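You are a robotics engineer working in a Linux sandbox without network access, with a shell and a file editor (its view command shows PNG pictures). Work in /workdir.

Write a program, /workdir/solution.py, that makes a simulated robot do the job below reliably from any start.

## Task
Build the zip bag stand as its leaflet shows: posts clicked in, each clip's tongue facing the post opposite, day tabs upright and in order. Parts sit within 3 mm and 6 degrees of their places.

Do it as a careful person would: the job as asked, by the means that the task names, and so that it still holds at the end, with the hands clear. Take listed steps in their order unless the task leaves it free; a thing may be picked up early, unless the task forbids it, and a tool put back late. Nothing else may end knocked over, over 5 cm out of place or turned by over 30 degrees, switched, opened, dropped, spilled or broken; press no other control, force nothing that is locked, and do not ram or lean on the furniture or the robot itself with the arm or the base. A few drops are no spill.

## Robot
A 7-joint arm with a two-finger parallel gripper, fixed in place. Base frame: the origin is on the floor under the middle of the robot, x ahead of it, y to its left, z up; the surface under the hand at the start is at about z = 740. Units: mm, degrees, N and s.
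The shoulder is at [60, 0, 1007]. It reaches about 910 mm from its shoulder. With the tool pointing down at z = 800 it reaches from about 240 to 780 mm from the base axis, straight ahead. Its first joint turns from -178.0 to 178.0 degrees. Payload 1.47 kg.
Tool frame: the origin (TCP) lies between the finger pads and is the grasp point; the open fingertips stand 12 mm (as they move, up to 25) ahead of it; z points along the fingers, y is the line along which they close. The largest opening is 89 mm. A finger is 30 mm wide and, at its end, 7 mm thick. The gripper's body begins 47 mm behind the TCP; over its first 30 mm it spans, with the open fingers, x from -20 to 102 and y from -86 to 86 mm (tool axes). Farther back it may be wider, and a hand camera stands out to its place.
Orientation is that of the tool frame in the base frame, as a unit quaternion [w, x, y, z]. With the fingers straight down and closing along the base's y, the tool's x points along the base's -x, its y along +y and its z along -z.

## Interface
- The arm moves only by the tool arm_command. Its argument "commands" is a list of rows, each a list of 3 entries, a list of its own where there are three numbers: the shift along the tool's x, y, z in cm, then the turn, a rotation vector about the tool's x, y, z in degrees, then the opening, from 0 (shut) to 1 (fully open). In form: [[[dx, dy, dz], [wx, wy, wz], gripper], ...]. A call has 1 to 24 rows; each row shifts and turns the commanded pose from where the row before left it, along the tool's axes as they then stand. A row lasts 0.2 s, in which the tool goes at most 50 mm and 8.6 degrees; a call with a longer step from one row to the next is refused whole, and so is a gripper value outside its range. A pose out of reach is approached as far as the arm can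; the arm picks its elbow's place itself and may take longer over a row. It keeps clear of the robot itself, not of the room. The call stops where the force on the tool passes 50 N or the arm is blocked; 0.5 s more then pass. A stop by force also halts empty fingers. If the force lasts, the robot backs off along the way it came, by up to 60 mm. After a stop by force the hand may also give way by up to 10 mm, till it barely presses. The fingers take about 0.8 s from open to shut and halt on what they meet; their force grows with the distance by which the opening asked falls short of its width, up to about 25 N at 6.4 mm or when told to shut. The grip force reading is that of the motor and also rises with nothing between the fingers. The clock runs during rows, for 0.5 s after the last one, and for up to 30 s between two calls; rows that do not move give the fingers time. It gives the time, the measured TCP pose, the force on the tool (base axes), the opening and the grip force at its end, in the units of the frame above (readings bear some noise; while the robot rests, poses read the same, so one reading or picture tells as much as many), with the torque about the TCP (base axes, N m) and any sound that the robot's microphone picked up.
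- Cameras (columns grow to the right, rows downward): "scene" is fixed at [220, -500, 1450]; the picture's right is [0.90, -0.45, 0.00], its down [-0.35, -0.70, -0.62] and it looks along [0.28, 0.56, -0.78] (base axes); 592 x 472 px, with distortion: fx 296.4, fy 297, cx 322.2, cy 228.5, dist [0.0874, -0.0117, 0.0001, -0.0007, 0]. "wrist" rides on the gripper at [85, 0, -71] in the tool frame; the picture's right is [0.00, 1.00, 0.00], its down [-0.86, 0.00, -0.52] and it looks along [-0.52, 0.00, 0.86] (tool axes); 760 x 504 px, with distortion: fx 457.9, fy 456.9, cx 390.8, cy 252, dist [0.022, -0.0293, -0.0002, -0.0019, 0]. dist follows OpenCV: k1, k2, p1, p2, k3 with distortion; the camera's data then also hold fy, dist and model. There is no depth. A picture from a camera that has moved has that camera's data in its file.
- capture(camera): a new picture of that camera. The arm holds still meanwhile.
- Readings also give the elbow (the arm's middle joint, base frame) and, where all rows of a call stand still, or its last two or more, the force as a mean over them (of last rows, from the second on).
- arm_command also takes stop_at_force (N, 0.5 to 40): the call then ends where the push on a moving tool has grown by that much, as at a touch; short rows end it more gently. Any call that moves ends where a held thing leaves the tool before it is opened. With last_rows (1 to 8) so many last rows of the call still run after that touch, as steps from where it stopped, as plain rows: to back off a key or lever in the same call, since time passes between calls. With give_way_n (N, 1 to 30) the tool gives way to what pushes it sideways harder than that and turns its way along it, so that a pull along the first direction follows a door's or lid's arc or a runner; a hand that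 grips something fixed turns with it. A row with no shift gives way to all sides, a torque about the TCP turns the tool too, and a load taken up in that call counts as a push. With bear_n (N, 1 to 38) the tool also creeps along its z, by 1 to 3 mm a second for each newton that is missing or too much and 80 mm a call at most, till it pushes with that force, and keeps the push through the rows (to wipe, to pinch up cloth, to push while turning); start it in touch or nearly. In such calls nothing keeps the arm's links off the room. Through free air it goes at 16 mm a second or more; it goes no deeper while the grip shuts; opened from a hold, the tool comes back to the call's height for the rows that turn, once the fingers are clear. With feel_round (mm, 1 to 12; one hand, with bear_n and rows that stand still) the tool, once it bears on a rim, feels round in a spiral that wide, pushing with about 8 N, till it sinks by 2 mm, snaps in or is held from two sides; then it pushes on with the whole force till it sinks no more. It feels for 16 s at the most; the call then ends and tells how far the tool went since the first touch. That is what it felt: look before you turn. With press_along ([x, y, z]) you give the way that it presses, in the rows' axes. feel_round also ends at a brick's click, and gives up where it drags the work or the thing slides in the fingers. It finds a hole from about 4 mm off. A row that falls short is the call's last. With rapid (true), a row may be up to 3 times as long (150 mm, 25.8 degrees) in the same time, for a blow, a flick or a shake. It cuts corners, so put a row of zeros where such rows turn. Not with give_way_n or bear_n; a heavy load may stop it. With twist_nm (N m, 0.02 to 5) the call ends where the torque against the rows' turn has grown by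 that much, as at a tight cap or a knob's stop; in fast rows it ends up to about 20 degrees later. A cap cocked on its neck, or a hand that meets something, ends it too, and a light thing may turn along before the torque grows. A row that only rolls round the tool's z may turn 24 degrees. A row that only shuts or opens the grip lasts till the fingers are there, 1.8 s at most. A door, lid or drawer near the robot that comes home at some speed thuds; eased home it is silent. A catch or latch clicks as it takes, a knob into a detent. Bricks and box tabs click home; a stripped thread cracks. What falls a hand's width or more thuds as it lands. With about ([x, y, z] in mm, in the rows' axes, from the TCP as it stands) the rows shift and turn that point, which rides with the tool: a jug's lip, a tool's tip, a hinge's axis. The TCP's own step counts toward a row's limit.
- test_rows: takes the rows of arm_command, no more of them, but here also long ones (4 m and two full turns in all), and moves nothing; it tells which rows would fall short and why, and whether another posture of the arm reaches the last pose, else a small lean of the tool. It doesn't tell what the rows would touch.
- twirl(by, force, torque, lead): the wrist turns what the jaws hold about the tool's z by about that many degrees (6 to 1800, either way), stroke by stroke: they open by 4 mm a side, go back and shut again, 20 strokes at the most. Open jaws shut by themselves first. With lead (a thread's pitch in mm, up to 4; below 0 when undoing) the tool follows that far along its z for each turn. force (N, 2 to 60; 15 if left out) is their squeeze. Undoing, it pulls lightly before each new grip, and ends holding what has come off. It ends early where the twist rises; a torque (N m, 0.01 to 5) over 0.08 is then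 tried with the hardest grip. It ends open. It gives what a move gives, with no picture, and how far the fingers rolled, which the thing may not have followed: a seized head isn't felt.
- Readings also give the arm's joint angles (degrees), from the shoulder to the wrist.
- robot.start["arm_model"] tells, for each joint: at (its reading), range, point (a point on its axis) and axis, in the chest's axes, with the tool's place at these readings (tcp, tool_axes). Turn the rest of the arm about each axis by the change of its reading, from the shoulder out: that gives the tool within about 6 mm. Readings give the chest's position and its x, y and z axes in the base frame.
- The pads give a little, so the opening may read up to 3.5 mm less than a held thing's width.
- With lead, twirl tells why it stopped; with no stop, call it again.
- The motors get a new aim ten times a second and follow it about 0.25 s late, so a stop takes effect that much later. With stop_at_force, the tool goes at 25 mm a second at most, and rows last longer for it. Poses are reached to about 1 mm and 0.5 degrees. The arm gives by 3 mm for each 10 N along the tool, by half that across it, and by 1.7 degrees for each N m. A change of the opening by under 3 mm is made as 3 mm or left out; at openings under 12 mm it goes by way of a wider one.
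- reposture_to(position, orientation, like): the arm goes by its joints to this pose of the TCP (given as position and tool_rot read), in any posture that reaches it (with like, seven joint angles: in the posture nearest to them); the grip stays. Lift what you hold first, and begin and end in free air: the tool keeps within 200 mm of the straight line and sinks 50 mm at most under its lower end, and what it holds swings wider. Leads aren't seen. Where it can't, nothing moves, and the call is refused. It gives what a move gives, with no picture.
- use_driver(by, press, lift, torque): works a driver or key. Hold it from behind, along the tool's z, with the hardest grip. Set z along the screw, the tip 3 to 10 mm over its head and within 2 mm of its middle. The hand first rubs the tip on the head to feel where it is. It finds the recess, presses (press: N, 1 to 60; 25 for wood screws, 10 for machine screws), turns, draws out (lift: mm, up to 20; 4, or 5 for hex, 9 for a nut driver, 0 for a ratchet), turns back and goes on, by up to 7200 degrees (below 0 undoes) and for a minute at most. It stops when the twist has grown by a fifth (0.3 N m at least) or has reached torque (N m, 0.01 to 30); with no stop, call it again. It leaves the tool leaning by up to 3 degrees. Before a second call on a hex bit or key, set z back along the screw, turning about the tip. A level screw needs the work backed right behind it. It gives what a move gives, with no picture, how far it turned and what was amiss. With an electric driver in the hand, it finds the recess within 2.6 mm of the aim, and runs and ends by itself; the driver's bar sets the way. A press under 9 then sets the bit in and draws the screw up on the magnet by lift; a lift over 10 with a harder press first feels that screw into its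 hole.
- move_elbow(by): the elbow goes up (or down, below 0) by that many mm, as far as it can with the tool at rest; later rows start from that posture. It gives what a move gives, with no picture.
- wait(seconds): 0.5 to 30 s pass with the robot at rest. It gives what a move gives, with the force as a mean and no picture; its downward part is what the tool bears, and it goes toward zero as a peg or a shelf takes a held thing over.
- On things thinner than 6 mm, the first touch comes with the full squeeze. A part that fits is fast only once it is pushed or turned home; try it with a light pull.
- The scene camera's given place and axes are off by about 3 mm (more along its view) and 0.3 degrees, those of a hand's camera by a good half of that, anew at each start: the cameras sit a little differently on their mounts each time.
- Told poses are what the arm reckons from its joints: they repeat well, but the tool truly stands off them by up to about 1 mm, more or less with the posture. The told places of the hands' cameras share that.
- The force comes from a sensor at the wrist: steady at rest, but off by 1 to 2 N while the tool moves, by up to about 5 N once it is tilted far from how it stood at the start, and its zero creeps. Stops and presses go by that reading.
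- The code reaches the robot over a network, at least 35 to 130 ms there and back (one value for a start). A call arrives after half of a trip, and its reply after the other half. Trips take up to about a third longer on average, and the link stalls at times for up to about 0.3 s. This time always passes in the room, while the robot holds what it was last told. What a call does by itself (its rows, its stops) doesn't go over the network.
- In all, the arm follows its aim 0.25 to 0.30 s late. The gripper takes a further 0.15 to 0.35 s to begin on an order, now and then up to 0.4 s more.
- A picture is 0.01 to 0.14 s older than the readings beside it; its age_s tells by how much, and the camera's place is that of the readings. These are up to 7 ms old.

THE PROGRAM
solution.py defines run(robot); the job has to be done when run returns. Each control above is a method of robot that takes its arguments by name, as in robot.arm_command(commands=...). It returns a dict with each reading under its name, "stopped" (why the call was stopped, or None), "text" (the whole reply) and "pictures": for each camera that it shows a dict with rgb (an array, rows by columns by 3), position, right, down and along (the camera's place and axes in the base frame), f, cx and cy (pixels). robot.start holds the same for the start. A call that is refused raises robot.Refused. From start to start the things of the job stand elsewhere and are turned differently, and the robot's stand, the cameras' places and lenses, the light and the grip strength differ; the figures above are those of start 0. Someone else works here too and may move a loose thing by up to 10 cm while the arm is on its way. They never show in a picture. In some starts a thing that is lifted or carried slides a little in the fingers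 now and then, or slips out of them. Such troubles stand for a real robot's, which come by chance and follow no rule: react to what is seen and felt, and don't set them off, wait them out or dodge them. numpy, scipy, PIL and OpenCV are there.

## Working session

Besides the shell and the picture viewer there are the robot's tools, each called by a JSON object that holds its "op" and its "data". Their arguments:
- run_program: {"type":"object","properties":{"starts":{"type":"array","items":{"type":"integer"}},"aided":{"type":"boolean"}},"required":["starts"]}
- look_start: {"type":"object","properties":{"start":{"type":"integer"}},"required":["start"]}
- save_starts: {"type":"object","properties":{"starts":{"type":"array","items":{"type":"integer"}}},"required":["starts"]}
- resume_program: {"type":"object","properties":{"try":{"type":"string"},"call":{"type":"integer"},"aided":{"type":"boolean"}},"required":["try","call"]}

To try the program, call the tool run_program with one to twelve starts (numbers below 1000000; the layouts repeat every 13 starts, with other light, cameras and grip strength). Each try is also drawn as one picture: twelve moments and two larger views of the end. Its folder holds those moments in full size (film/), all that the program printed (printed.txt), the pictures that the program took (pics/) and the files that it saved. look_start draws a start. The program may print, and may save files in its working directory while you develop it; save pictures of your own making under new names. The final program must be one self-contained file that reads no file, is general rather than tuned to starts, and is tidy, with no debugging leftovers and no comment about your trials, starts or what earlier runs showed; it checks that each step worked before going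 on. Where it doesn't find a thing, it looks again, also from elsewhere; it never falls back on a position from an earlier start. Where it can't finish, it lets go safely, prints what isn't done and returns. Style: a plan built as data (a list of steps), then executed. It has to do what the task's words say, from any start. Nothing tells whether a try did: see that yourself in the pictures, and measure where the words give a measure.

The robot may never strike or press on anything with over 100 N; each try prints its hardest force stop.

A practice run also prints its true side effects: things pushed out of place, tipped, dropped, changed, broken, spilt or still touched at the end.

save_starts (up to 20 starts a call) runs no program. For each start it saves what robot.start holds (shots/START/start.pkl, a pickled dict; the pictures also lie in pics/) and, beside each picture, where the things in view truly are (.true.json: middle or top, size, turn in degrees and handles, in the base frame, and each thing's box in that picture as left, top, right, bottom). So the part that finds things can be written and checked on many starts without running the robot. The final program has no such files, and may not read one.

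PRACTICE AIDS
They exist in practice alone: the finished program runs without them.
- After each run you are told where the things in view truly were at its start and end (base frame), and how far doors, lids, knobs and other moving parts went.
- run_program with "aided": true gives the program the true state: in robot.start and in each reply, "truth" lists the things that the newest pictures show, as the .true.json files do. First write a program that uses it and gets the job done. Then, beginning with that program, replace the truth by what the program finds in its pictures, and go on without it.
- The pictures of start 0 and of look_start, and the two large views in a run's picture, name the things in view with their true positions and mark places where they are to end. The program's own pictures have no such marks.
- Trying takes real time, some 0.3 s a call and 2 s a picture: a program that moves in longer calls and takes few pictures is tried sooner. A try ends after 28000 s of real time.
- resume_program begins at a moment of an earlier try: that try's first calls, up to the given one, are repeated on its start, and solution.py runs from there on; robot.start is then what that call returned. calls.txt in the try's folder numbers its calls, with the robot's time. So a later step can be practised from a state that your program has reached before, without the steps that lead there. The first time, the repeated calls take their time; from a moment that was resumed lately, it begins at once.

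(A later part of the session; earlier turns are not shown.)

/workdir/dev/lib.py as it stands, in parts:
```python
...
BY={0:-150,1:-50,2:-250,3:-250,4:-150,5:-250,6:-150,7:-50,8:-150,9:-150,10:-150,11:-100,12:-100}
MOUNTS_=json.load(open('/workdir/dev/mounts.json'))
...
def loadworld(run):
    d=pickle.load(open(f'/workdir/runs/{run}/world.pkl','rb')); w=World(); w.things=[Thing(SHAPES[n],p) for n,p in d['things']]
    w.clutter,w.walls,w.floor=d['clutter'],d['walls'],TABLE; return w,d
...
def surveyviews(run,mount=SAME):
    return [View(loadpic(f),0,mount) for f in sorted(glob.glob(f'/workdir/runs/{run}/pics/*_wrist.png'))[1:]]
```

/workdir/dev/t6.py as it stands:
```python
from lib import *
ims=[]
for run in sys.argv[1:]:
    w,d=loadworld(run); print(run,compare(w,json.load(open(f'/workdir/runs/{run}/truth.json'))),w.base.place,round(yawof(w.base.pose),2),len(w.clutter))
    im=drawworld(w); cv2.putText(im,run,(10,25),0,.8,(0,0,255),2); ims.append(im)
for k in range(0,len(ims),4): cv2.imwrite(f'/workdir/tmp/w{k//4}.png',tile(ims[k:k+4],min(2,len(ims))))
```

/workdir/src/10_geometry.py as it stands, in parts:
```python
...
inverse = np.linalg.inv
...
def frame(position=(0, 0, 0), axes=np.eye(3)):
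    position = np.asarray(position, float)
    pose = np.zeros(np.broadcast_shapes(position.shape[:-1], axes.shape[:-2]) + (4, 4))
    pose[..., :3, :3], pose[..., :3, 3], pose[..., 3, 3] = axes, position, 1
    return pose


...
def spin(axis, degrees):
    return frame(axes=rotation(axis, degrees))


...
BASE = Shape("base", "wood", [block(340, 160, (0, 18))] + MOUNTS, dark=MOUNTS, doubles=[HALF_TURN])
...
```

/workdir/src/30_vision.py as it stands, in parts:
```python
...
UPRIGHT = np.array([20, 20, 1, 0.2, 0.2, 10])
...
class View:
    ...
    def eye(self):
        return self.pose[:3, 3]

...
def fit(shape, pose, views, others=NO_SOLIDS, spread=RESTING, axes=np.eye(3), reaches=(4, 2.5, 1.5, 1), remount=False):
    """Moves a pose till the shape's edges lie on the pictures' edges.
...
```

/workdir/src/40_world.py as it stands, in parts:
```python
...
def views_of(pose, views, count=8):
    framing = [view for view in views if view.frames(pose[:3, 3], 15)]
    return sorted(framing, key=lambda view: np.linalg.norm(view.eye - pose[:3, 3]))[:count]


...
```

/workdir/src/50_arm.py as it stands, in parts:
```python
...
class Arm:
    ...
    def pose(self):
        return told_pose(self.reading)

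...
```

{"op": "run_program", "data": {"starts": [1,2,3,4,5,6,7,8,9,10,11,12], "aided": true}}

```text
start 1: the program did not end by itself; ended at 95 s after 91 calls; force stops 0; side effects: none; picture: runs/010_start1/film.png
truly, at the start (base frame, mm): grey rail middle [721.0, -43.0, 747.0], turned -89.0 degrees; grey rail middle [775.0, -50.0, 747.0], turned -90.0 degrees; green bag clip middle [749.0, -286.0, 753.0], turned -45.0 degrees; green bag clip middle [663.0, -352.0, 753.0], turned -98.0 degrees; green bag clip middle [565.0, -270.0, 753.0], turned -177.0 degrees; green bag clip middle [672.0, -261.0, 753.0], turned -24.0 degrees; green bag clip middle [542.0, -343.0, 753.0], turned 155.0 degrees; yellow day tab middle [725.0, 192.0, 769.0], turned -92.0 degrees; red day tab middle [763.0, 190.0, 769.0], turned -92.0 degrees; blue day tab middle [687.0, 193.0, 769.0], turned -92.0 degrees; white post middle [470.0, 284.0, 749.0], turned -77.0 degrees; white post middle [674.0, 271.0, 749.0], turned 62.0 degrees; white post middle [829.0, 283.0, 749.0], turned 7.0 degrees; white post middle [396.0, 33.0, 749.0], turned 132.0 degrees; white post middle [357.0, 205.0, 749.0], turned -114.0 degrees; white post middle [570.0, 297.0, 805.0], turned -59.0 degrees
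truly, at the end (base frame, mm): grey rail middle [721.0, -43.0, 747.0], turned -89.0 degrees; grey rail middle [775.0, -50.0, 747.0], turned -90.0 degrees; green bag clip middle [749.0, -286.0, 753.0], turned -45.0 degrees; green bag clip middle [663.0, -352.0, 753.0], turned -98.0 degrees; green bag clip middle [449.0, -370.0, 753.0], turned -61.0 degrees; green bag clip middle [565.0, -270.0, 753.0], turned -177.0 degrees; green bag clip middle [672.0, -261.0, 753.0], turned -24.0 degrees; green bag clip middle [542.0, -343.0, 753.0], turned 155.0 degrees; yellow day tab middle [725.0, 192.0, 769.0], turned -92.0 degrees; red day tab middle [763.0, 190.0, 769.0], turned -92.0 degrees; blue day tab middle [687.0, 193.0, 769.0], turned -92.0 degrees; white post middle [470.0, 284.0, 749.0], turned -77.0 degrees; white post middle [674.0, 271.0, 749.0], turned 62.0 degrees; white post middle [829.0, 283.0, 749.0], turned 7.0 degrees; white post middle [396.0, 33.0, 749.0], turned 132.0 degrees; white post middle [357.0, 205.0, 749.0], turned -114.0 degrees

start 2: the program did not end by itself; ended at 90 s after 89 calls; force stops 0; side effects: none; picture: runs/010_start2/film.png
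truly, at the start (base frame, mm): grey rail middle [720.0, -252.0, 747.0], turned -85.0 degrees; grey rail middle [775.0, -250.0, 747.0], turned -90.0 degrees; green bag clip middle [517.0, -569.0, 753.0], turned 101.0 degrees; green bag clip middle [517.0, -510.0, 753.0], turned 69.0 degrees; green bag clip middle [609.0, -581.0, 753.0], turned -68.0 degrees; green bag clip middle [589.0, -503.0, 753.0], turned -90.0 degrees; green bag clip middle [465.0, -449.0, 753.0], turned 99.0 degrees; green bag clip middle [378.0, -547.0, 753.0], turned 83.0 degrees; yellow day tab middle [735.0, -5.0, 769.0], turned -90.0 degrees; red day tab middle [773.0, -5.0, 769.0], turned -90.0 degrees; blue day tab middle [697.0, -5.0, 769.0], turned -90.0 degrees; white post middle [636.0, 89.0, 749.0], turned 49.0 degrees; white post middle [376.0, -20.0, 749.0], turned -130.0 degrees; white post middle [842.0, 32.0, 749.0], turned -17.0 degrees; white post middle [376.0, -230.0, 749.0], turned -129.0 degrees; white post middle [713.0, 65.0, 749.0], turned -126.0 degrees
truly, at the end (base frame, mm): grey rail middle [720.0, -252.0, 747.0], turned -85.0 degrees; grey rail middle [775.0, -250.0, 747.0], turned -90.0 degrees; green bag clip middle [517.0, -569.0, 753.0], turned 101.0 degrees; green bag clip middle [517.0, -510.0, 753.0], turned 69.0 degrees; green bag clip middle [609.0, -581.0, 753.0], turned -68.0 degrees; green bag clip middle [589.0, -503.0, 753.0], turned -90.0 degrees; green bag clip middle [465.0, -449.0, 753.0], turned 99.0 degrees; green bag clip middle [378.0, -547.0, 753.0], turned 83.0 degrees; yellow day tab middle [735.0, -5.0, 769.0], turned -90.0 degrees; red day tab middle [773.0, -5.0, 769.0], turned -90.0 degrees; blue day tab middle [697.0, -5.0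, 769.0], turned -90.0 degrees; white post middle [636.0, 89.0, 749.0], turned 49.0 degrees; white post middle [376.0, -20.0, 749.0], turned -130.0 degrees; white post middle [842.0, 32.0, 749.0], turned -17.0 degrees; white post middle [376.0, -230.0, 749.0], turned -129.0 degrees; white post middle [713.0, 65.0, 749.0], turned -126.0 degrees

start 3: the program did not end by itself; ended at 86 s after 88 calls; force stops 0; side effects: none; picture: runs/010_start3/film.png
truly, at the start (base frame, mm): grey rail middle [719.0, -257.0, 747.0], turned -87.0 degrees; grey rail middle [787.0, -281.0, 747.0], turned -92.0 degrees; green bag clip middle [534.0, -490.0, 753.0], turned -80.0 degrees; green bag clip middle [327.0, -423.0, 753.0], turned 160.0 degrees; green bag clip middle [403.0, -216.0, 753.0], turned 99.0 degrees; green bag clip middle [661.0, -479.0, 753.0], turned 34.0 degrees; green bag clip middle [438.0, -161.0, 753.0], turned 130.0 degrees; green bag clip middle [481.0, -560.0, 753.0], turned -18.0 degrees; yellow day tab middle [735.0, -5.0, 769.0], turned -90.0 degrees; red day tab middle [773.0, -5.0, 769.0], turned -90.0 degrees; blue day tab middle [697.0, -5.0, 769.0], turned -90.0 degrees; white post middle [651.0, -62.0, 805.0], turned -101.0 degrees; white post middle [776.0, 89.0, 749.0], turned 81.0 degrees; white post middle [347.0, -18.0, 749.0], turned -121.0 degrees; white post middle [530.0, 95.0, 750.0], turned 57.0 degrees; white post middle [753.0, -78.0, 749.0], turned -104.0 degrees
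truly, at the end (base frame, mm): grey rail middle [719.0, -257.0, 747.0], turned -87.0 degrees; grey rail middle [787.0, -281.0, 747.0], turned -92.0 degrees; green bag clip middle [534.0, -490.0, 753.0], turned -80.0 degrees; green bag clip middle [327.0, -423.0, 753.0], turned 160.0 degrees; green bag clip middle [403.0, -216.0, 753.0], turned 99.0 degrees; green bag clip middle [661.0, -479.0, 753.0], turned 34.0 degrees; green bag clip middle [438.0, -161.0, 753.0], turned 130.0 degrees; green bag clip middle [481.0, -560.0, 753.0], turned -18.0 degrees; yellow day tab middle [735.0, -5.0, 769.0], turned -90.0 degrees; red day tab middle [773.0, -5.0, 769.0], turned -90.0 degrees; blue day tab middle [697.0, -5.0, 769.0], turned -90.0 degrees; white post middle [651.0, -62.0, 805.0], turned -101.0 degrees; white post middle [776.0, 89.0, 749.0], turned 81.0 degrees; white post middle [347.0, -18.0, 749.0], turned -121.0 degrees; white post middle [530.0, 95.0, 750.0], turned 57.0 degrees; white post middle [753.0, -78.0, 749.0], turned -104.0 degrees

start 4: the program ran to its end; ended at 88 s after 90 calls; force stops 0; side effects: none; picture: runs/010_start4/film.png
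truly, at the start (base frame, mm): grey rail middle [703.0, -163.0, 747.0], turned -91.0 degrees; grey rail middle [771.0, -155.0, 747.0], turned -92.0 degrees; green bag clip middle [492.0, -463.0, 753.0], turned 156.0 degrees; green bag clip middle [572.0, -459.0, 753.0], turned -143.0 degrees; green bag clip middle [655.0, -381.0, 753.0], turned -129.0 degrees; green bag clip middle [461.0, -287.0, 753.0], turned -81.0 degrees; green bag clip middle [582.0, -376.0, 753.0], turned 77.0 degrees; green bag clip middle [734.0, -398.0, 753.0], turned -156.0 degrees; yellow day tab middle [735.0, 95.0, 769.0], turned -90.0 degrees; red day tab middle [773.0, 95.0, 769.0], turned -90.0 degrees; blue day tab middle [697.0, 95.0, 769.0], turned -90.0 degrees; white post middle [817.0, 176.0, 749.0], turned -86.0 degrees; white post middle [439.0, 108.0, 749.0], turned -56.0 degrees; white post middle [740.0, 21.0, 749.0], turned -92.0 degrees; white post middle [883.0, 50.0, 749.0], turned -119.0 degrees; white post middle [605.0, 185.0, 749.0], turned 72.0 degrees
truly, at the end (base frame, mm): grey rail middle [703.0, -163.0, 747.0], turned -91.0 degrees; grey rail middle [771.0, -155.0, 747.0], turned -92.0 degrees; green bag clip middle [492.0, -463.0, 753.0], turned 156.0 degrees; green bag clip middle [572.0, -459.0, 753.0], turned -143.0 degrees; green bag clip middle [655.0, -381.0, 753.0], turned -129.0 degrees; green bag clip middle [461.0, -287.0, 753.0], turned -81.0 degrees; green bag clip middle [582.0, -376.0, 753.0], turned 77.0 degrees; green bag clip middle [734.0, -398.0, 753.0], turned -156.0 degrees; yellow day tab middle [735.0, 95.0, 769.0], turned -90.0 degrees; red day tab middle [773.0, 95.0, 769.0], turned -90.0 degrees; blue day tab middle [697.0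, 95.0, 769.0], turned -90.0 degrees; white post middle [817.0, 176.0, 749.0], turned -86.0 degrees; white post middle [439.0, 108.0, 749.0], turned -56.0 degrees; white post middle [740.0, 21.0, 749.0], turned -92.0 degrees; white post middle [883.0, 50.0, 749.0], turned -119.0 degrees; white post middle [605.0, 185.0, 749.0], turned 72.0 degrees
{} 16950 cpu 40

start 5: the program ran to its end; ended at 90 s after 89 calls; force stops 0; side effects: none; picture: runs/010_start5/film.png
truly, at the start (base frame, mm): grey rail middle [721.0, -257.0, 747.0], turned -84.0 degrees; grey rail middle [775.0, -250.0, 747.0], turned -90.0 degrees; green bag clip middle [712.0, -423.0, 753.0], turned 174.0 degrees; green bag clip middle [621.0, -538.0, 753.0], turned 108.0 degrees; green bag clip middle [466.0, -289.0, 753.0], turned -143.0 degrees; green bag clip middle [771.0, -460.0, 753.0], turned -96.0 degrees; green bag clip middle [460.0, -385.0, 753.0], turned 167.0 degrees; green bag clip middle [505.0, -555.0, 753.0], turned -178.0 degrees; yellow day tab middle [735.0, 38.0, 769.0], turned -114.0 degrees; red day tab middle [770.0, 23.0, 769.0], turned -114.0 degrees; blue day tab middle [700.0, 54.0, 769.0], turned -114.0 degrees; white post middle [457.0, -205.0, 749.0], turned 30.0 degrees; white post middle [367.0, 33.0, 749.0], turned -19.0 degrees; white post middle [473.0, -30.0, 749.0], turned 44.0 degrees; white post middle [438.0, -81.0, 749.0], turned 47.0 degrees; white post middle [757.0, -64.0, 749.0], turned -110.0 degrees
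truly, at the end (base frame, mm): grey rail middle [721.0, -257.0, 747.0], turned -84.0 degrees; grey rail middle [775.0, -250.0, 747.0], turned -90.0 degrees; green bag clip middle [712.0, -423.0, 753.0], turned 174.0 degrees; green bag clip middle [621.0, -538.0, 753.0], turned 108.0 degrees; green bag clip middle [466.0, -289.0, 753.0], turned -143.0 degrees; green bag clip middle [771.0, -460.0, 753.0], turned -96.0 degrees; green bag clip middle [460.0, -385.0, 753.0], turned 167.0 degrees; green bag clip middle [505.0, -555.0, 753.0], turned -178.0 degrees; yellow day tab middle [735.0, 38.0, 769.0], turned -114.0 degrees; red day tab middle [770.0, 23.0, 769.0], turned -114.0 degrees; blue day tab middle [700.0, 54.0, 769.0], turned -114.0 degrees; white post middle [457.0, -205.0, 749.0], turned 30.0 degrees; white post middle [367.0, 33.0, 749.0], turned -19.0 degrees; white post middle [473.0, -30.0, 749.0], turned 44.0 degrees; white post middle [438.0, -81.0, 749.0], turned 47.0 degrees; white post middle [757.0, -64.0, 749.0], turned -110.0 degrees
{'MON tab': 0, 'tab holder': 0} 15086 cpu 45

start 6: the program ran to its end; ended at 88 s after 90 calls; force stops 0; side effects: none; picture: runs/010_start6/film.png
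truly, at the start (base frame, mm): grey rail middle [715.0, -157.0, 747.0], turned -89.0 degrees; grey rail middle [774.0, -199.0, 747.0], turned -86.0 degrees; green bag clip middle [372.0, -373.0, 753.0], turned 8.0 degrees; green bag clip middle [600.0, -454.0, 753.0], turned 8.0 degrees; green bag clip middle [458.0, -231.0, 753.0], turned -55.0 degrees; green bag clip middle [391.0, -439.0, 753.0], turned 64.0 degrees; green bag clip middle [561.0, -380.0, 753.0], turned 81.0 degrees; green bag clip middle [459.0, -295.0, 753.0], turned -50.0 degrees; yellow day tab middle [735.0, 95.0, 769.0], turned -90.0 degrees; red day tab middle [773.0, 95.0, 769.0], turned -90.0 degrees; blue day tab middle [697.0, 95.0, 769.0], turned -90.0 degrees; white post middle [899.0, 120.0, 749.0], turned 162.0 degrees; white post middle [729.0, 187.0, 749.0], turned -129.0 degrees; white post middle [497.0, 146.0, 749.0], turned -3.0 degrees; white post middle [539.0, 212.0, 749.0], turned -115.0 degrees; white post middle [392.0, 86.0, 749.0], turned -173.0 degrees
truly, at the end (base frame, mm): grey rail middle [715.0, -157.0, 747.0], turned -89.0 degrees; grey rail middle [774.0, -199.0, 747.0], turned -86.0 degrees; green bag clip middle [372.0, -373.0, 753.0], turned 8.0 degrees; green bag clip middle [600.0, -454.0, 753.0], turned 8.0 degrees; green bag clip middle [458.0, -231.0, 753.0], turned -55.0 degrees; green bag clip middle [391.0, -439.0, 753.0], turned 64.0 degrees; green bag clip middle [561.0, -380.0, 753.0], turned 81.0 degrees; green bag clip middle [459.0, -295.0, 753.0], turned -50.0 degrees; yellow day tab middle [735.0, 95.0, 769.0], turned -90.0 degrees; red day tab middle [773.0, 95.0, 769.0], turned -90.0 degrees; blue day tab middle [697.0, 95.0,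 769.0], turned -90.0 degrees; white post middle [899.0, 120.0, 749.0], turned 162.0 degrees; white post middle [729.0, 187.0, 749.0], turned -129.0 degrees; white post middle [497.0, 146.0, 749.0], turned -3.0 degrees; white post middle [539.0, 212.0, 749.0], turned -115.0 degrees; white post middle [392.0, 86.0, 749.0], turned -173.0 degrees
{} 17273 cpu 43

start 7: the program ran to its end; ended at 87 s after 91 calls; force stops 0; side effects: none; picture: runs/010_start7/film.png
truly, at the start (base frame, mm): grey rail middle [715.0, -77.0, 747.0], turned -89.0 degrees; grey rail middle [770.0, -38.0, 747.0], turned -92.0 degrees; green bag clip middle [366.0, -98.0, 753.0], turned 116.0 degrees; green bag clip middle [439.0, -132.0, 753.0], turned 65.0 degrees; green bag clip middle [606.0, -326.0, 753.0], turned 52.0 degrees; green bag clip middle [456.0, -364.0, 753.0], turned -18.0 degrees; green bag clip middle [674.0, -367.0, 753.0], turned 68.0 degrees; green bag clip middle [730.0, -254.0, 753.0], turned -5.0 degrees; yellow day tab middle [735.0, 195.0, 769.0], turned -90.0 degrees; red day tab middle [773.0, 195.0, 769.0], turned -90.0 degrees; blue day tab middle [697.0, 195.0, 769.0], turned -90.0 degrees; white post middle [412.0, 226.0, 749.0], turned -3.0 degrees; white post middle [400.0, 67.0, 749.0], turned -99.0 degrees; white post middle [719.0, 285.0, 749.0], turned -95.0 degrees; white post middle [565.0, 292.0, 749.0], turned -110.0 degrees; white post middle [703.0, 117.0, 805.0], turned 63.0 degrees
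truly, at the end (base frame, mm): grey rail middle [715.0, -77.0, 747.0], turned -89.0 degrees; grey rail middle [770.0, -38.0, 747.0], turned -92.0 degrees; green bag clip middle [366.0, -98.0, 753.0], turned 116.0 degrees; green bag clip middle [439.0, -132.0, 753.0], turned 65.0 degrees; green bag clip middle [606.0, -326.0, 753.0], turned 52.0 degrees; green bag clip middle [456.0, -364.0, 753.0], turned -18.0 degrees; green bag clip middle [674.0, -367.0, 753.0], turned 68.0 degrees; green bag clip middle [730.0, -254.0, 753.0], turned -5.0 degrees; yellow day tab middle [735.0, 195.0, 769.0], turned -90.0 degrees; red day tab middle [773.0, 195.0, 769.0], turned -90.0 degrees; blue day tab middle [697.0, 195.0, 769.0], turned -90.0 degrees; white post middle [412.0, 226.0, 749.0], turned -3.0 degrees; white post middle [400.0, 67.0, 749.0], turned -99.0 degrees; white post middle [719.0, 285.0, 749.0], turned -95.0 degrees; white post middle [565.0, 292.0, 749.0], turned -110.0 degrees; white post middle [703.0, 117.0, 805.0], turned 63.0 degrees
{'TUE tab': 0} 15428 cpu 43

start 8: the program ran to its end; ended at 85 s after 90 calls; force stops 0; side effects: none; picture: runs/010_start8/film.png
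truly, at the start (base frame, mm): grey rail middle [721.0, -131.0, 747.0], turned -87.0 degrees; grey rail middle [773.0, -122.0, 747.0], turned -90.0 degrees; green bag clip middle [376.0, -119.0, 753.0], turned 16.0 degrees; green bag clip middle [450.0, -254.0, 753.0], turned 116.0 degrees; green bag clip middle [400.0, -434.0, 753.0], turned 55.0 degrees; green bag clip middle [550.0, -411.0, 753.0], turned 166.0 degrees; green bag clip middle [470.0, -489.0, 753.0], turned -142.0 degrees; green bag clip middle [686.0, -368.0, 753.0], turned 29.0 degrees; yellow day tab middle [742.0, 87.0, 769.0], turned -90.0 degrees; red day tab middle [780.0, 87.0, 769.0], turned -90.0 degrees; blue day tab middle [704.0, 87.0, 769.0], turned -90.0 degrees; white post middle [732.0, 162.0, 749.0], turned -149.0 degrees; white post middle [667.0, 182.0, 749.0], turned 39.0 degrees; white post middle [600.0, 202.0, 750.0], turned 51.0 degrees; white post middle [451.0, -143.0, 749.0], turned 163.0 degrees; white post middle [329.0, -1.0, 749.0], turned 31.0 degrees
truly, at the end (base frame, mm): grey rail middle [721.0, -131.0, 747.0], turned -87.0 degrees; grey rail middle [773.0, -122.0, 747.0], turned -90.0 degrees; green bag clip middle [376.0, -119.0, 753.0], turned 16.0 degrees; green bag clip middle [450.0, -254.0, 753.0], turned 116.0 degrees; green bag clip middle [400.0, -434.0, 753.0], turned 55.0 degrees; green bag clip middle [550.0, -411.0, 753.0], turned 166.0 degrees; green bag clip middle [470.0, -489.0, 753.0], turned -142.0 degrees; green bag clip middle [686.0, -368.0, 753.0], turned 29.0 degrees; yellow day tab middle [742.0, 87.0, 769.0], turned -90.0 degrees; red day tab middle [780.0, 87.0, 769.0], turned -90.0 degrees; blue day tab middle [704.0, 87.0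, 769.0], turned -90.0 degrees; white post middle [732.0, 162.0, 749.0], turned -149.0 degrees; white post middle [667.0, 182.0, 749.0], turned 39.0 degrees; white post middle [600.0, 202.0, 750.0], turned 51.0 degrees; white post middle [451.0, -143.0, 749.0], turned 163.0 degrees; white post middle [329.0, -1.0, 749.0], turned 31.0 degrees
{} 16137 cpu 41

start 9: the program ran to its end; ended at 87 s after 90 calls; force stops 0; side effects: none; picture: runs/010_start9/film.png
truly, at the start (base frame, mm): grey rail middle [720.0, -150.0, 747.0], turned -90.0 degrees; grey rail middle [788.0, -123.0, 747.0], turned -90.0 degrees; green bag clip middle [426.0, -319.0, 753.0], turned -23.0 degrees; green bag clip middle [417.0, -244.0, 753.0], turned 165.0 degrees; green bag clip middle [609.0, -418.0, 753.0], turned 96.0 degrees; green bag clip middle [692.0, -473.0, 753.0], turned 113.0 degrees; green bag clip middle [774.0, -389.0, 753.0], turned 164.0 degrees; green bag clip middle [451.0, -482.0, 753.0], turned -85.0 degrees; yellow day tab middle [735.0, 95.0, 769.0], turned -90.0 degrees; red day tab middle [773.0, 95.0, 769.0], turned -90.0 degrees; blue day tab middle [697.0, 95.0, 769.0], turned -90.0 degrees; white post middle [387.0, 44.0, 749.0], turned 7.0 degrees; white post middle [424.0, 86.0, 749.0], turned -9.0 degrees; white post middle [407.0, -151.0, 749.0], turned 118.0 degrees; white post middle [654.0, 177.0, 751.0], turned -155.0 degrees; white post middle [527.0, 183.0, 750.0], turned -105.0 degrees
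truly, at the end (base frame, mm): grey rail middle [720.0, -150.0, 747.0], turned -90.0 degrees; grey rail middle [788.0, -123.0, 747.0], turned -90.0 degrees; green bag clip middle [426.0, -319.0, 753.0], turned -23.0 degrees; green bag clip middle [417.0, -244.0, 753.0], turned 165.0 degrees; green bag clip middle [609.0, -418.0, 753.0], turned 96.0 degrees; green bag clip middle [692.0, -473.0, 753.0], turned 113.0 degrees; green bag clip middle [774.0, -389.0, 753.0], turned 164.0 degrees; green bag clip middle [451.0, -482.0, 753.0], turned -85.0 degrees; yellow day tab middle [735.0, 95.0, 769.0], turned -90.0 degrees; red day tab middle [773.0, 95.0, 769.0], turned -90.0 degrees; blue day tab middle [697.0, 95.0, 769.0], turned -90.0 degrees; white post middle [387.0, 44.0, 749.0], turned 7.0 degrees; white post middle [424.0, 86.0, 749.0], turned -9.0 degrees; white post middle [407.0, -151.0, 749.0], turned 118.0 degrees; white post middle [654.0, 177.0, 751.0], turned -155.0 degrees; white post middle [527.0, 183.0, 750.0], turned -105.0 degrees
{'post': 5, 'tab holder': 0} 16259 cpu 46

start 10: the program ran to its end; ended at 89 s after 90 calls; force stops 0; side effects: none; picture: runs/010_start10/film.png
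truly, at the start (base frame, mm): grey rail middle [707.0, -150.0, 747.0], turned -90.0 degrees; grey rail middle [756.0, -158.0, 747.0], turned -89.0 degrees; green bag clip middle [477.0, -172.0, 753.0], turned 179.0 degrees; green bag clip middle [731.0, -474.0, 753.0], turned -133.0 degrees; green bag clip middle [638.0, -404.0, 753.0], turned -48.0 degrees; green bag clip middle [579.0, -479.0, 753.0], turned 166.0 degrees; green bag clip middle [480.0, -471.0, 753.0], turned 32.0 degrees; green bag clip middle [429.0, -268.0, 753.0], turned 49.0 degrees; yellow day tab middle [718.0, 99.0, 769.0], turned -85.0 degrees; red day tab middle [756.0, 102.0, 769.0], turned -85.0 degrees; blue day tab middle [680.0, 95.0, 769.0], turned -85.0 degrees; white post middle [553.0, 201.0, 751.0], turned -180.0 degrees; white post middle [422.0, 15.0, 749.0], turned -79.0 degrees; white post middle [836.0, 101.0, 749.0], turned 140.0 degrees; white post middle [496.0, 142.0, 753.0], turned -13.0 degrees; white post middle [816.0, 208.0, 749.0], turned 79.0 degrees
truly, at the end (base frame, mm): grey rail middle [707.0, -150.0, 747.0], turned -90.0 degrees; grey rail middle [756.0, -158.0, 747.0], turned -89.0 degrees; green bag clip middle [477.0, -172.0, 753.0], turned 179.0 degrees; green bag clip middle [731.0, -474.0, 753.0], turned -133.0 degrees; green bag clip middle [638.0, -404.0, 753.0], turned -48.0 degrees; green bag clip middle [579.0, -479.0, 753.0], turned 166.0 degrees; green bag clip middle [480.0, -471.0, 753.0], turned 32.0 degrees; green bag clip middle [429.0, -268.0, 753.0], turned 49.0 degrees; yellow day tab middle [718.0, 99.0, 769.0], turned -85.0 degrees; red day tab middle [756.0, 102.0, 769.0], turned -85.0 degrees; blue day tab middle [680.0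, 95.0, 769.0], turned -85.0 degrees; white post middle [553.0, 201.0, 751.0], turned -180.0 degrees; white post middle [422.0, 15.0, 749.0], turned -79.0 degrees; white post middle [836.0, 101.0, 749.0], turned 140.0 degrees; white post middle [496.0, 142.0, 753.0], turned -13.0 degrees; white post middle [816.0, 208.0, 749.0], turned 79.0 degrees
{} 18039 cpu 41

start 11: the program ran to its end; ended at 106 s after 90 calls; force stops 0; side effects: none; picture: runs/010_start11/film.png
truly, at the start (base frame, mm): grey rail middle [713.0, -134.0, 747.0], turned -93.0 degrees; grey rail middle [780.0, -71.0, 747.0], turned -98.0 degrees; green bag clip middle [612.0, -373.0, 753.0], turned 178.0 degrees; green bag clip middle [466.0, -157.0, 753.0], turned -111.0 degrees; green bag clip middle [489.0, -334.0, 753.0], turned 133.0 degrees; green bag clip middle [462.0, -270.0, 753.0], turned -96.0 degrees; green bag clip middle [636.0, -426.0, 753.0], turned 127.0 degrees; green bag clip middle [749.0, -337.0, 753.0], turned -16.0 degrees; yellow day tab middle [701.0, 129.0, 769.0], turned -84.0 degrees; red day tab middle [738.0, 133.0, 769.0], turned -84.0 degrees; blue day tab middle [663.0, 125.0, 769.0], turned -84.0 degrees; white post middle [599.0, 205.0, 752.0], turned -92.0 degrees; white post middle [547.0, 257.0, 749.0], turned -84.0 degrees; white post middle [789.0, 150.0, 805.0], turned -148.0 degrees; white post middle [386.0, -87.0, 749.0], turned 165.0 degrees; white post middle [865.0, 220.0, 749.0], turned -157.0 degrees
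truly, at the end (base frame, mm): grey rail middle [713.0, -134.0, 747.0], turned -93.0 degrees; grey rail middle [780.0, -71.0, 747.0], turned -98.0 degrees; green bag clip middle [612.0, -373.0, 753.0], turned 178.0 degrees; green bag clip middle [466.0, -157.0, 753.0], turned -111.0 degrees; green bag clip middle [489.0, -334.0, 753.0], turned 133.0 degrees; green bag clip middle [462.0, -270.0, 753.0], turned -96.0 degrees; green bag clip middle [636.0, -426.0, 753.0], turned 127.0 degrees; green bag clip middle [749.0, -337.0, 753.0], turned -16.0 degrees; yellow day tab middle [701.0, 129.0, 769.0], turned -84.0 degrees; red day tab middle [738.0, 133.0, 769.0], turned -84.0 degrees; blue day tab middle [663.0, 125.0, 769.0], turned -84.0 degrees; white post middle [599.0, 205.0, 752.0], turned -92.0 degrees; white post middle [547.0, 257.0, 749.0], turned -84.0 degrees; white post middle [789.0, 150.0, 805.0], turned -148.0 degrees; white post middle [386.0, -87.0, 749.0], turned 165.0 degrees; white post middle [865.0, 220.0, 749.0], turned -157.0 degrees
{} 15550 cpu 45

start 12: the program ran to its end; ended at 101 s after 90 calls; force stops 0; side effects: none; picture: runs/010_start12/film.png
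truly, at the start (base frame, mm): grey rail middle [706.0, -244.0, 747.0], turned 92.0 degrees; grey rail middle [758.0, -52.0, 747.0], turned -90.0 degrees; green bag clip middle [588.0, -324.0, 753.0], turned -178.0 degrees; green bag clip middle [355.0, -191.0, 753.0], turned 48.0 degrees; green bag clip middle [414.0, -44.0, 753.0], turned -166.0 degrees; green bag clip middle [538.0, -422.0, 753.0], turned -62.0 degrees; green bag clip middle [469.0, -130.0, 753.0], turned 11.0 degrees; green bag clip middle [428.0, -233.0, 753.0], turned -59.0 degrees; yellow day tab middle [785.0, 187.0, 769.0], turned -71.0 degrees; red day tab middle [821.0, 199.0, 769.0], turned -71.0 degrees; blue day tab middle [749.0, 174.0, 769.0], turned -71.0 degrees; white post middle [494.0, 303.0, 805.0], turned 159.0 degrees; white post middle [707.0, -17.0, 749.0], turned 175.0 degrees; white post middle [645.0, 291.0, 749.0], turned 22.0 degrees; white post middle [308.0, 74.0, 749.0], turned 43.0 degrees; white post middle [445.0, 62.0, 749.0], turned 150.0 degrees
truly, at the end (base frame, mm): grey rail middle [706.0, -244.0, 747.0], turned 92.0 degrees; grey rail middle [758.0, -52.0, 747.0], turned -90.0 degrees; green bag clip middle [588.0, -324.0, 753.0], turned -178.0 degrees; green bag clip middle [355.0, -191.0, 753.0], turned 48.0 degrees; green bag clip middle [414.0, -44.0, 753.0], turned -166.0 degrees; green bag clip middle [538.0, -422.0, 753.0], turned -62.0 degrees; green bag clip middle [469.0, -130.0, 753.0], turned 11.0 degrees; green bag clip middle [428.0, -233.0, 753.0], turned -59.0 degrees; yellow day tab middle [785.0, 187.0, 769.0], turned -71.0 degrees; red day tab middle [821.0, 199.0, 769.0], turned -71.0 degrees; blue day tab middle [749.0,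 174.0, 769.0], turned -71.0 degrees; white post middle [494.0, 303.0, 805.0], turned 159.0 degrees; white post middle [707.0, -17.0, 749.0], turned 175.0 degrees; white post middle [645.0, 291.0, 749.0], turned 22.0 degrees; white post middle [308.0, 74.0, 749.0], turned 43.0 degrees; white post middle [445.0, 62.0, 749.0], turned 150.0 degrees
{} 14769 cpu 42
```

```bash
cd /workdir && tail -3 runs/010_start[123]/printed.txt; cat /sys/fs/cgroup/memory.events /sys/fs/cgroup/memory.max 2>/dev/null; free -m; wc -l runs/010*/log.txt; python3 dev/t6.py 010_start{4,5,6,7,8,9,10,11,12}
```

```text
               total        used        free      shared  buff/cache   available
Mem:            3984         345        3622          13         237        3639
Swap:              0           0           0
   2 runs/010_start1/log.txt
   1 runs/010_start10/log.txt
   1 runs/010_start11/log.txt
   1 runs/010_start12/log.txt
   2 runs/010_start2/log.txt
   1 runs/010_start3/log.txt
   1 runs/010_start4/log.txt
   2 runs/010_start5/log.txt
   1 runs/010_start6/log.txt
   2 runs/010_start7/log.txt
   1 runs/010_start8/log.txt
   1 runs/010_start9/log.txt
  16 total
010_start4 ['post UNMATCHED [450. -21. 749.]'] [ 592.74 -149.96  739.49] -89.9 16950
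010_start5 ['post UNMATCHED [326. -38. 748.]', 'clip at [771.0, -460.0, 753.0] err [-0.3 -0.2  3.5] yaw 0.1 tilt 1.1/0', 'clip at [712.0, -423.0, 753.0] err [-0.  -0.4  2.7] yaw 0.3 tilt 1.1/0', 'TUE tab at [770.0, 23.0, 769.0] err [-0.4 -0.4  3.4] yaw -78.3 tilt 89.8/0', 'WED tab at [700.0, 54.0, 769.0] err [ 0.1 -0.8  1.9] yaw 6.0 tilt 92.5/0', 'MISSED yellow day tab [735.0, 38.0, 769.0] tilt 0'] [ 593.35 -250.98  739.96] -89.99 15086
010_start6 ['post UNMATCHED [748.  19. 749.]'] [ 593.71 -150.11  740.01] -90.02 17273
010_start7 ['post UNMATCHED [781. 130. 747.]', 'WED tab at [697.0, 195.0, 769.0] err [-1.1  2.1  0.8] yaw 0.3 tilt 1.2/0', 'MISSED red day tab [773.0, 195.0, 769.0] tilt 0'] [592.32 -48.93 739.  ] -89.99 15428
010_start8 ['post UNMATCHED [427. 104. 749.]'] [ 593.62 -150.08  738.77] -89.99 16137
010_start9 ['rail at [788.0, -123.0, 747.0] err [-2.4  3.   0.3] yaw -0.2 tilt 1.9/0', 'rail at [720.0, -150.0, 747.0] err [-1.9  2.8  1.1] yaw 0.2 tilt 0.2/0', 'post at [654.0, 177.0, 751.0] err [-2.7 -0.4  0.8] yaw -0.3 tilt 93.1/93', 'post UNMATCHED [698.  18. 752.]', 'post at [527.0, 183.0, 750.0] err [-2.5 -0.9  1.3] yaw -0.0 tilt 92.9/93', 'post at [424.0, 86.0, 749.0] err [-1.8  3.7  1.7] yaw 0.4 tilt 91.4/92', 'post at [407.0, -151.0, 749.0] err [-0.9  2.6 -0.1] yaw 0.2 tilt 92.5/92', 'clip at [774.0, -389.0, 753.0] err [-0.9  4.1  2.4] yaw 0.5 tilt 0.4/0', 'clip at [692.0, -473.0, 753.0] err [-0.1  3.8  2.5] yaw 0.2 tilt 0.3/0', 'clip at [609.0, -418.0, 753.0] err [0.4 3.3 1.3] yaw 0.9 tilt 0.3/0', 'clip at [451.0, -482.0, 753.0] err [0.8 3.1 2.3] yaw 0.4 tilt 0.9/0', 'clip at [417.0, -244.0, 753.0] err [0.3 3.2 0.5] yaw 1.1 tilt 0.8/0', 'clip at [426.0, -319.0, 753.0] err [-0.5  2.   2.2] yaw -0.6 tilt 1.6/0', 'MON tab at [735.0, 95.0, 769.0] err [-3.4  0.9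  2.4] yaw 0.1 tilt 1.4/0', 'TUE tab at [773.0, 95.0, 769.0] err [-3.7  0.9  1.8] yaw 0.0 tilt 2.8/0', 'WED tab at [697.0, 95.0, 769.0] err [-2.8  0.4  0.7] yaw 0.5 tilt 1.4/0', 'MISSED white post [387.0, 44.0, 749.0] tilt 92'] [ 591.5  -147.65  740.52] -89.83 16259
010_start10 ['rail at [707.0, -150.0, 747.0] err [-2.2  0.1  2.3] yaw -0.3 tilt 0.4/0', 'rail at [756.0, -158.0, 747.0] err [-2.1  0.1  1.7] yaw -0.3 tilt 0.4/0', 'post at [816.0, 208.0, 749.0] err [-1.6 -1.   2.1] yaw 0.1 tilt 92.5/92', 'post UNMATCHED [ 420. -145.  750.]', 'post at [496.0, 142.0, 753.0] err [-1.9 -0.1 -0.3] yaw 0.8 tilt 94.2/93', 'clip at [579.0, -479.0, 753.0] err [-2.5  1.1  3.6] yaw 0.6 tilt 0.4/0', 'clip at [480.0, -471.0, 753.0] err [-1.4  0.3  2.2] yaw 0.0 tilt 0.6/0', 'clip at [429.0, -268.0, 753.0] err [-1.   0.7  2.8] yaw -0.1 tilt 0.8/0', 'clip at [638.0, -404.0, 753.0] err [-1.9  0.3  2.8] yaw -0.3 tilt 0.6/0', 'clip at [731.0, -474.0, 753.0] err [-2.1  0.3  3. ] yaw -0.0 tilt 0.6/0', 'clip at [477.0, -172.0, 753.0] err [-1.   0.9  2.4] yaw 0.2 tilt 0.6/0', 'TUE tab at [756.0, 102.0, 769.0] err [-2.2 -1.2  1.6] yaw -0.4 tilt 1.4/0', 'WED tab at [680.0, 95.0, 769.0] err [-2.   0.1  1.1] yaw 0.2 tilt 178.4/0'] [ 591.9  -149.7   741.38] -90.16 18039
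010_start11 ['post at [865.0, 220.0, 749.0] err [-0.  -2.2 -1.4] yaw 0.3 tilt 93.1/92', 'post at [599.0, 205.0, 752.0] err [-0.4 -2.2 -0.1] yaw 0.3 tilt 93.6/93', 'post at [547.0, 257.0, 749.0] err [ 0.  -2.4 -0. ] yaw -0.2 tilt 92.5/92', 'post UNMATCHED [701. 198. 750.]', 'post at [789.0, 150.0, 805.0] err [-0.7 -2.4 -0.1] yaw -0.1 tilt 0.2/0', 'MON tab at [701.0, 129.0, 769.0] err [-0.4 -1.3  0.6] yaw -40.2 tilt 91.7/0', 'TUE tab at [738.0, 133.0, 769.0] err [-0.1 -2.  -0.1] yaw 0.6 tilt 179.3/0', 'WED tab at [663.0, 125.0, 769.0] err [-0.4 -2.1 -0.2] yaw 0.4 tilt 179.2/0'] [ 591.84 -101.08  739.31] -90.06 15550
010_start12 ['post UNMATCHED [485.  -2. 748.]', 'clip at [538.0, -422.0, 753.0] err [ 0.1 -1.8 -0.2] yaw 0.0 tilt 0.8/0'] [593.42 -51.   739.37] -90.01 14769tail: option used in invalid context -- 3
```

View /workdir/tmp/w1.png

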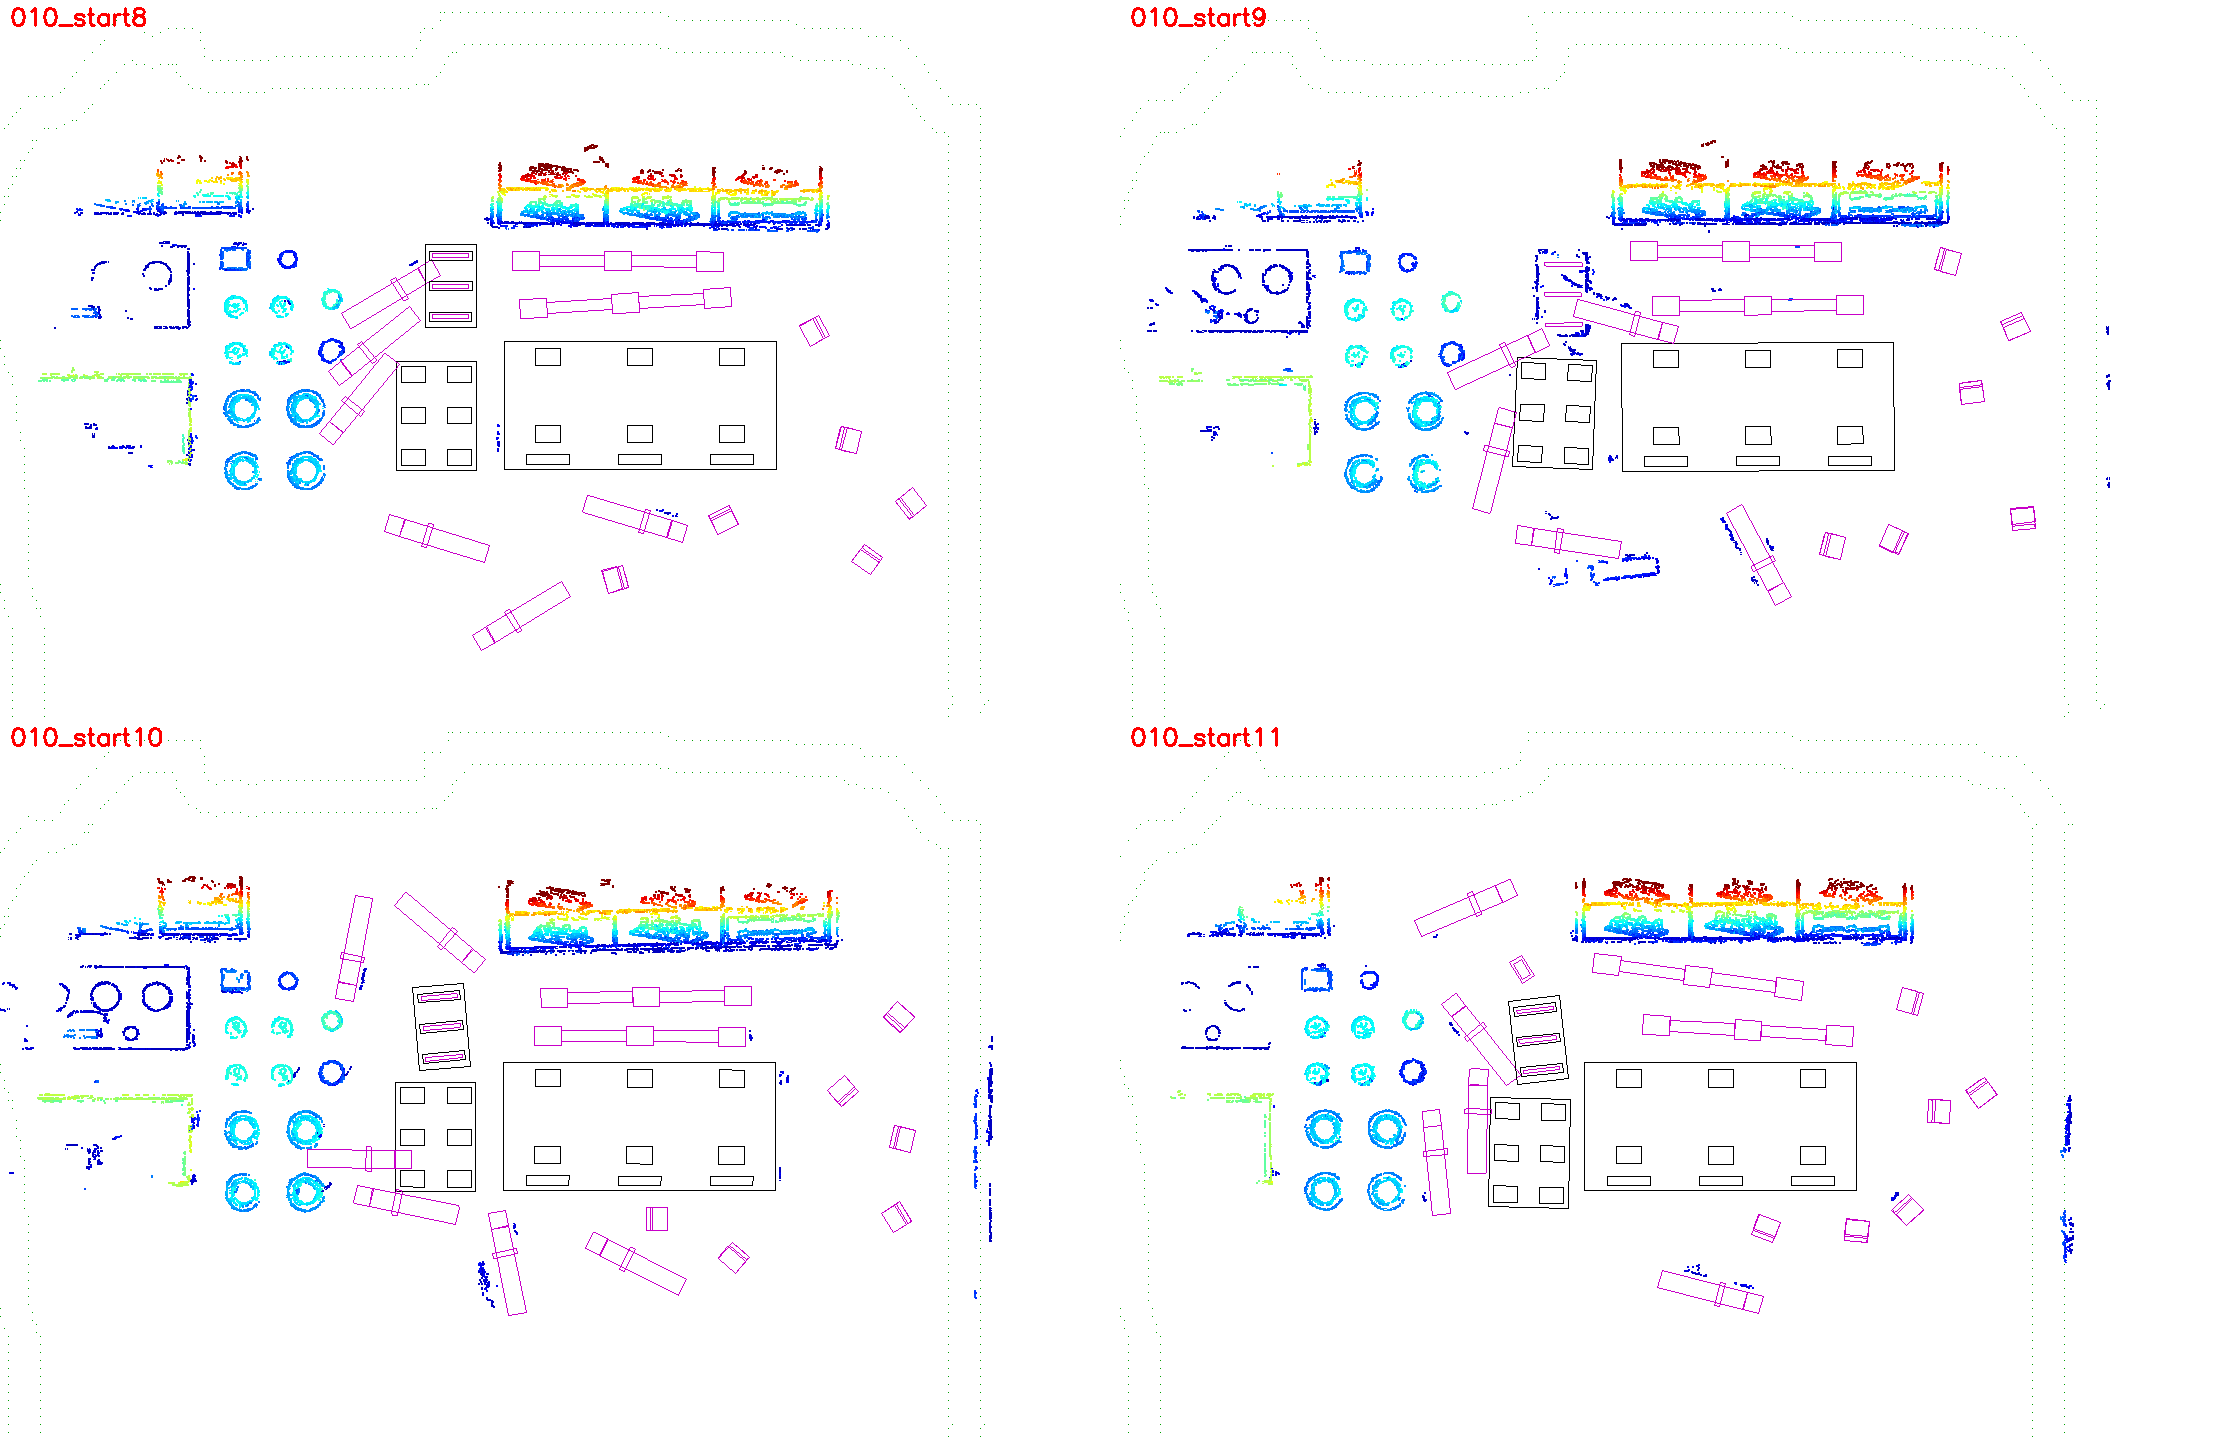

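```bash
cd /workdir && tail -n 2 runs/010_start1/printed.txt; cat runs/010_start[12]/log.txt; cat > dev/t9.py <<'E'
from lib import *
def vec(m): return np.r_[m[:3,3],Rotation.from_matrix(m[:3,:3]).as_rotvec(degrees=True)]
for i in map(int,sys.argv[1:]):
    run=f'010_start{i}' if i else '008_start0'
    V=surveyviews(run); n=sum(v.eye[2]<1120 for v in V); C=V[-n:]; V=V[:-n]
    B=frame((592.6,BY[i],740))@spin(Z,-90)
    print(i,n,'ref',np.array(MOUNTS_[str(i)]))
    try: print('   run ',vec(loadworld(run)[1]['mount']))
    except Exception: pass
    for name,vs,sp,re in [('long',C+views_of(B,V,6),UPRIGHT,(8,8,8,5,5,5,3,3,2,2,1.5,1,1)),('all',C+views_of(B,V,30),UPRIGHT,(8,8,8,5,5,5,3,3,2,2,1.5,1,1)),('allz',C+views_of(B,V,30),np.array([20,20,.02,.002,.002,10]),(8,8,8,5,5,5,3,3,2,2,1.5,1,1))]:
        for v in vs: v.pose=v.told
        t0=time.process_time(); m=fit(BASE,B,vs,spread=sp,reaches=re,remount=True)
        print('  ',name.ljust(4),vec(inverse(vs[0].told)@vs[0].pose),m.pose[:3,3],'%.2f'%m.support,len(vs),'%.1fs'%(time.process_time()-t0))
E
python3 dev/t9.py 5 9 10 11 12 7
```

```text
refused reposture_to [-67. -45.  20. 144.  42.  64. -65.] it found no way there; nothing moved
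refused reposture_to [-72. -74.  38. 147.  61.  82. -52.] it found no way there; nothing moved
refused reposture_to [-67. -45.  20. 144.  42.  64. -65.] it found no way there; nothing moved
refused reposture_to [-72. -74.  38. 147.  61.  82. -52.] it found no way there; nothing moved
5 3 ref [ 0.34 -1.34  3.45 -0.09 -0.09  0.21]
   run  [ 0.15 -0.61  2.09 -0.02 -0.03  0.2 ]
   long [ 0.23 -0.72  2.37 -0.02 -0.04  0.19] [ 593.4  -251.    739.65] 0.73 9 0.2s
   all  [ 0.93 -0.46  2.8   0.06 -0.14  0.22] [ 593.38 -250.93  739.26] 0.72 26 0.6s
   allz [ 0.94 -0.18  2.13  0.07 -0.14  0.23] [ 593.23 -250.87  740.  ] 0.72 26 0.6s
9 4 ref [ 0.45  2.09 -3.6   0.13  0.14  0.01]
   run  [ 1.09  0.57 -2.95 -0.12  0.02  0.15]
   long [ 0.53  1.38 -3.54 -0.03  0.1   0.  ] [ 591.46 -147.64  740.9 ] 0.63 10 0.3s
   all  [ 0.52  1.16 -2.62 -0.05  0.1   0.05] [ 591.47 -147.6   741.05] 0.59 27 0.6s
   allz [ 1.06  0.33 -1.45 -0.14  0.02  0.04] [ 591.65 -147.45  740.  ] 0.59 27 0.6s
10 4 ref [-0.65  0.16 -1.46  0.06  0.22 -0.4 ]
   run  [-0.11 -0.01 -1.69 -0.01  0.14 -0.3 ]
   long [-0.15 -0.03 -1.7  -0.01  0.14 -0.3 ] [ 591.89 -149.7   741.4 ] 0.81 10 0.3s
   all  [-0.3  -0.7  -1.21 -0.09  0.17 -0.35] [ 591.83 -149.69  741.17] 0.70 28 0.6s
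   allz [-0.39 -1.26 -0.08 -0.12  0.17 -0.38] [ 592.05 -149.66  740.01] 0.69 28 0.6s
11 4 ref [-1.05  2.47  1.66 -0.07 -0.23 -0.18]
   run  [-1.65  2.94  2.22  0.02 -0.11 -0.18]
   long [-1.78  2.71  2.25 -0.01 -0.09 -0.19] [ 591.86 -101.07  739.16] 0.86 10 0.3s
   all  [-1.16  3.28  2.55  0.05 -0.17 -0.15] [ 591.93 -100.87  739.77] 0.81 28 0.6s
   allz [-1.43  3.58  2.23  0.09 -0.13 -0.15] [ 591.9  -100.94  740.  ] 0.81 28 0.6s
12 4 ref [-0.62  1.87 -2.22 -0.09  0.06  0.04]
   run  [-0.51  1.73 -0.02 -0.08  0.07  0.03]
   long [-0.29  2.03 -0.31 -0.04  0.04  0.07] [ 593.34 -104.42  739.63] 0.21 10 0.2s
   all  [ 1.85  1.13  1.22 -0.14 -0.25  0.  ] [ 593.6  -102.12  739.51] 0.21 31 0.6s
   allz [ 3.6  -0.23  1.9  -0.38 -0.47  0.03] [ 593.4  -101.32  740.  ] 0.20 31 0.6s
7 4 ref [ 0.87 -0.32  3.45  0.18 -0.38  0.16]
   run  [ 0.59 -0.54  3.17  0.13 -0.31  0.17]
   long [ 1.17 -0.79  3.41  0.1  -0.4   0.17] [592.36 -48.87 738.73] 0.82 10 0.3s
   all  [ 1.62 -0.46  3.63  0.14 -0.46  0.15] [592.39 -48.79 738.92] 0.79 27 0.6s
   allz [ 1.55  0.11  2.6   0.19 -0.46  0.15] [592.29 -48.63 740.  ] 0.78 27 0.6s
```

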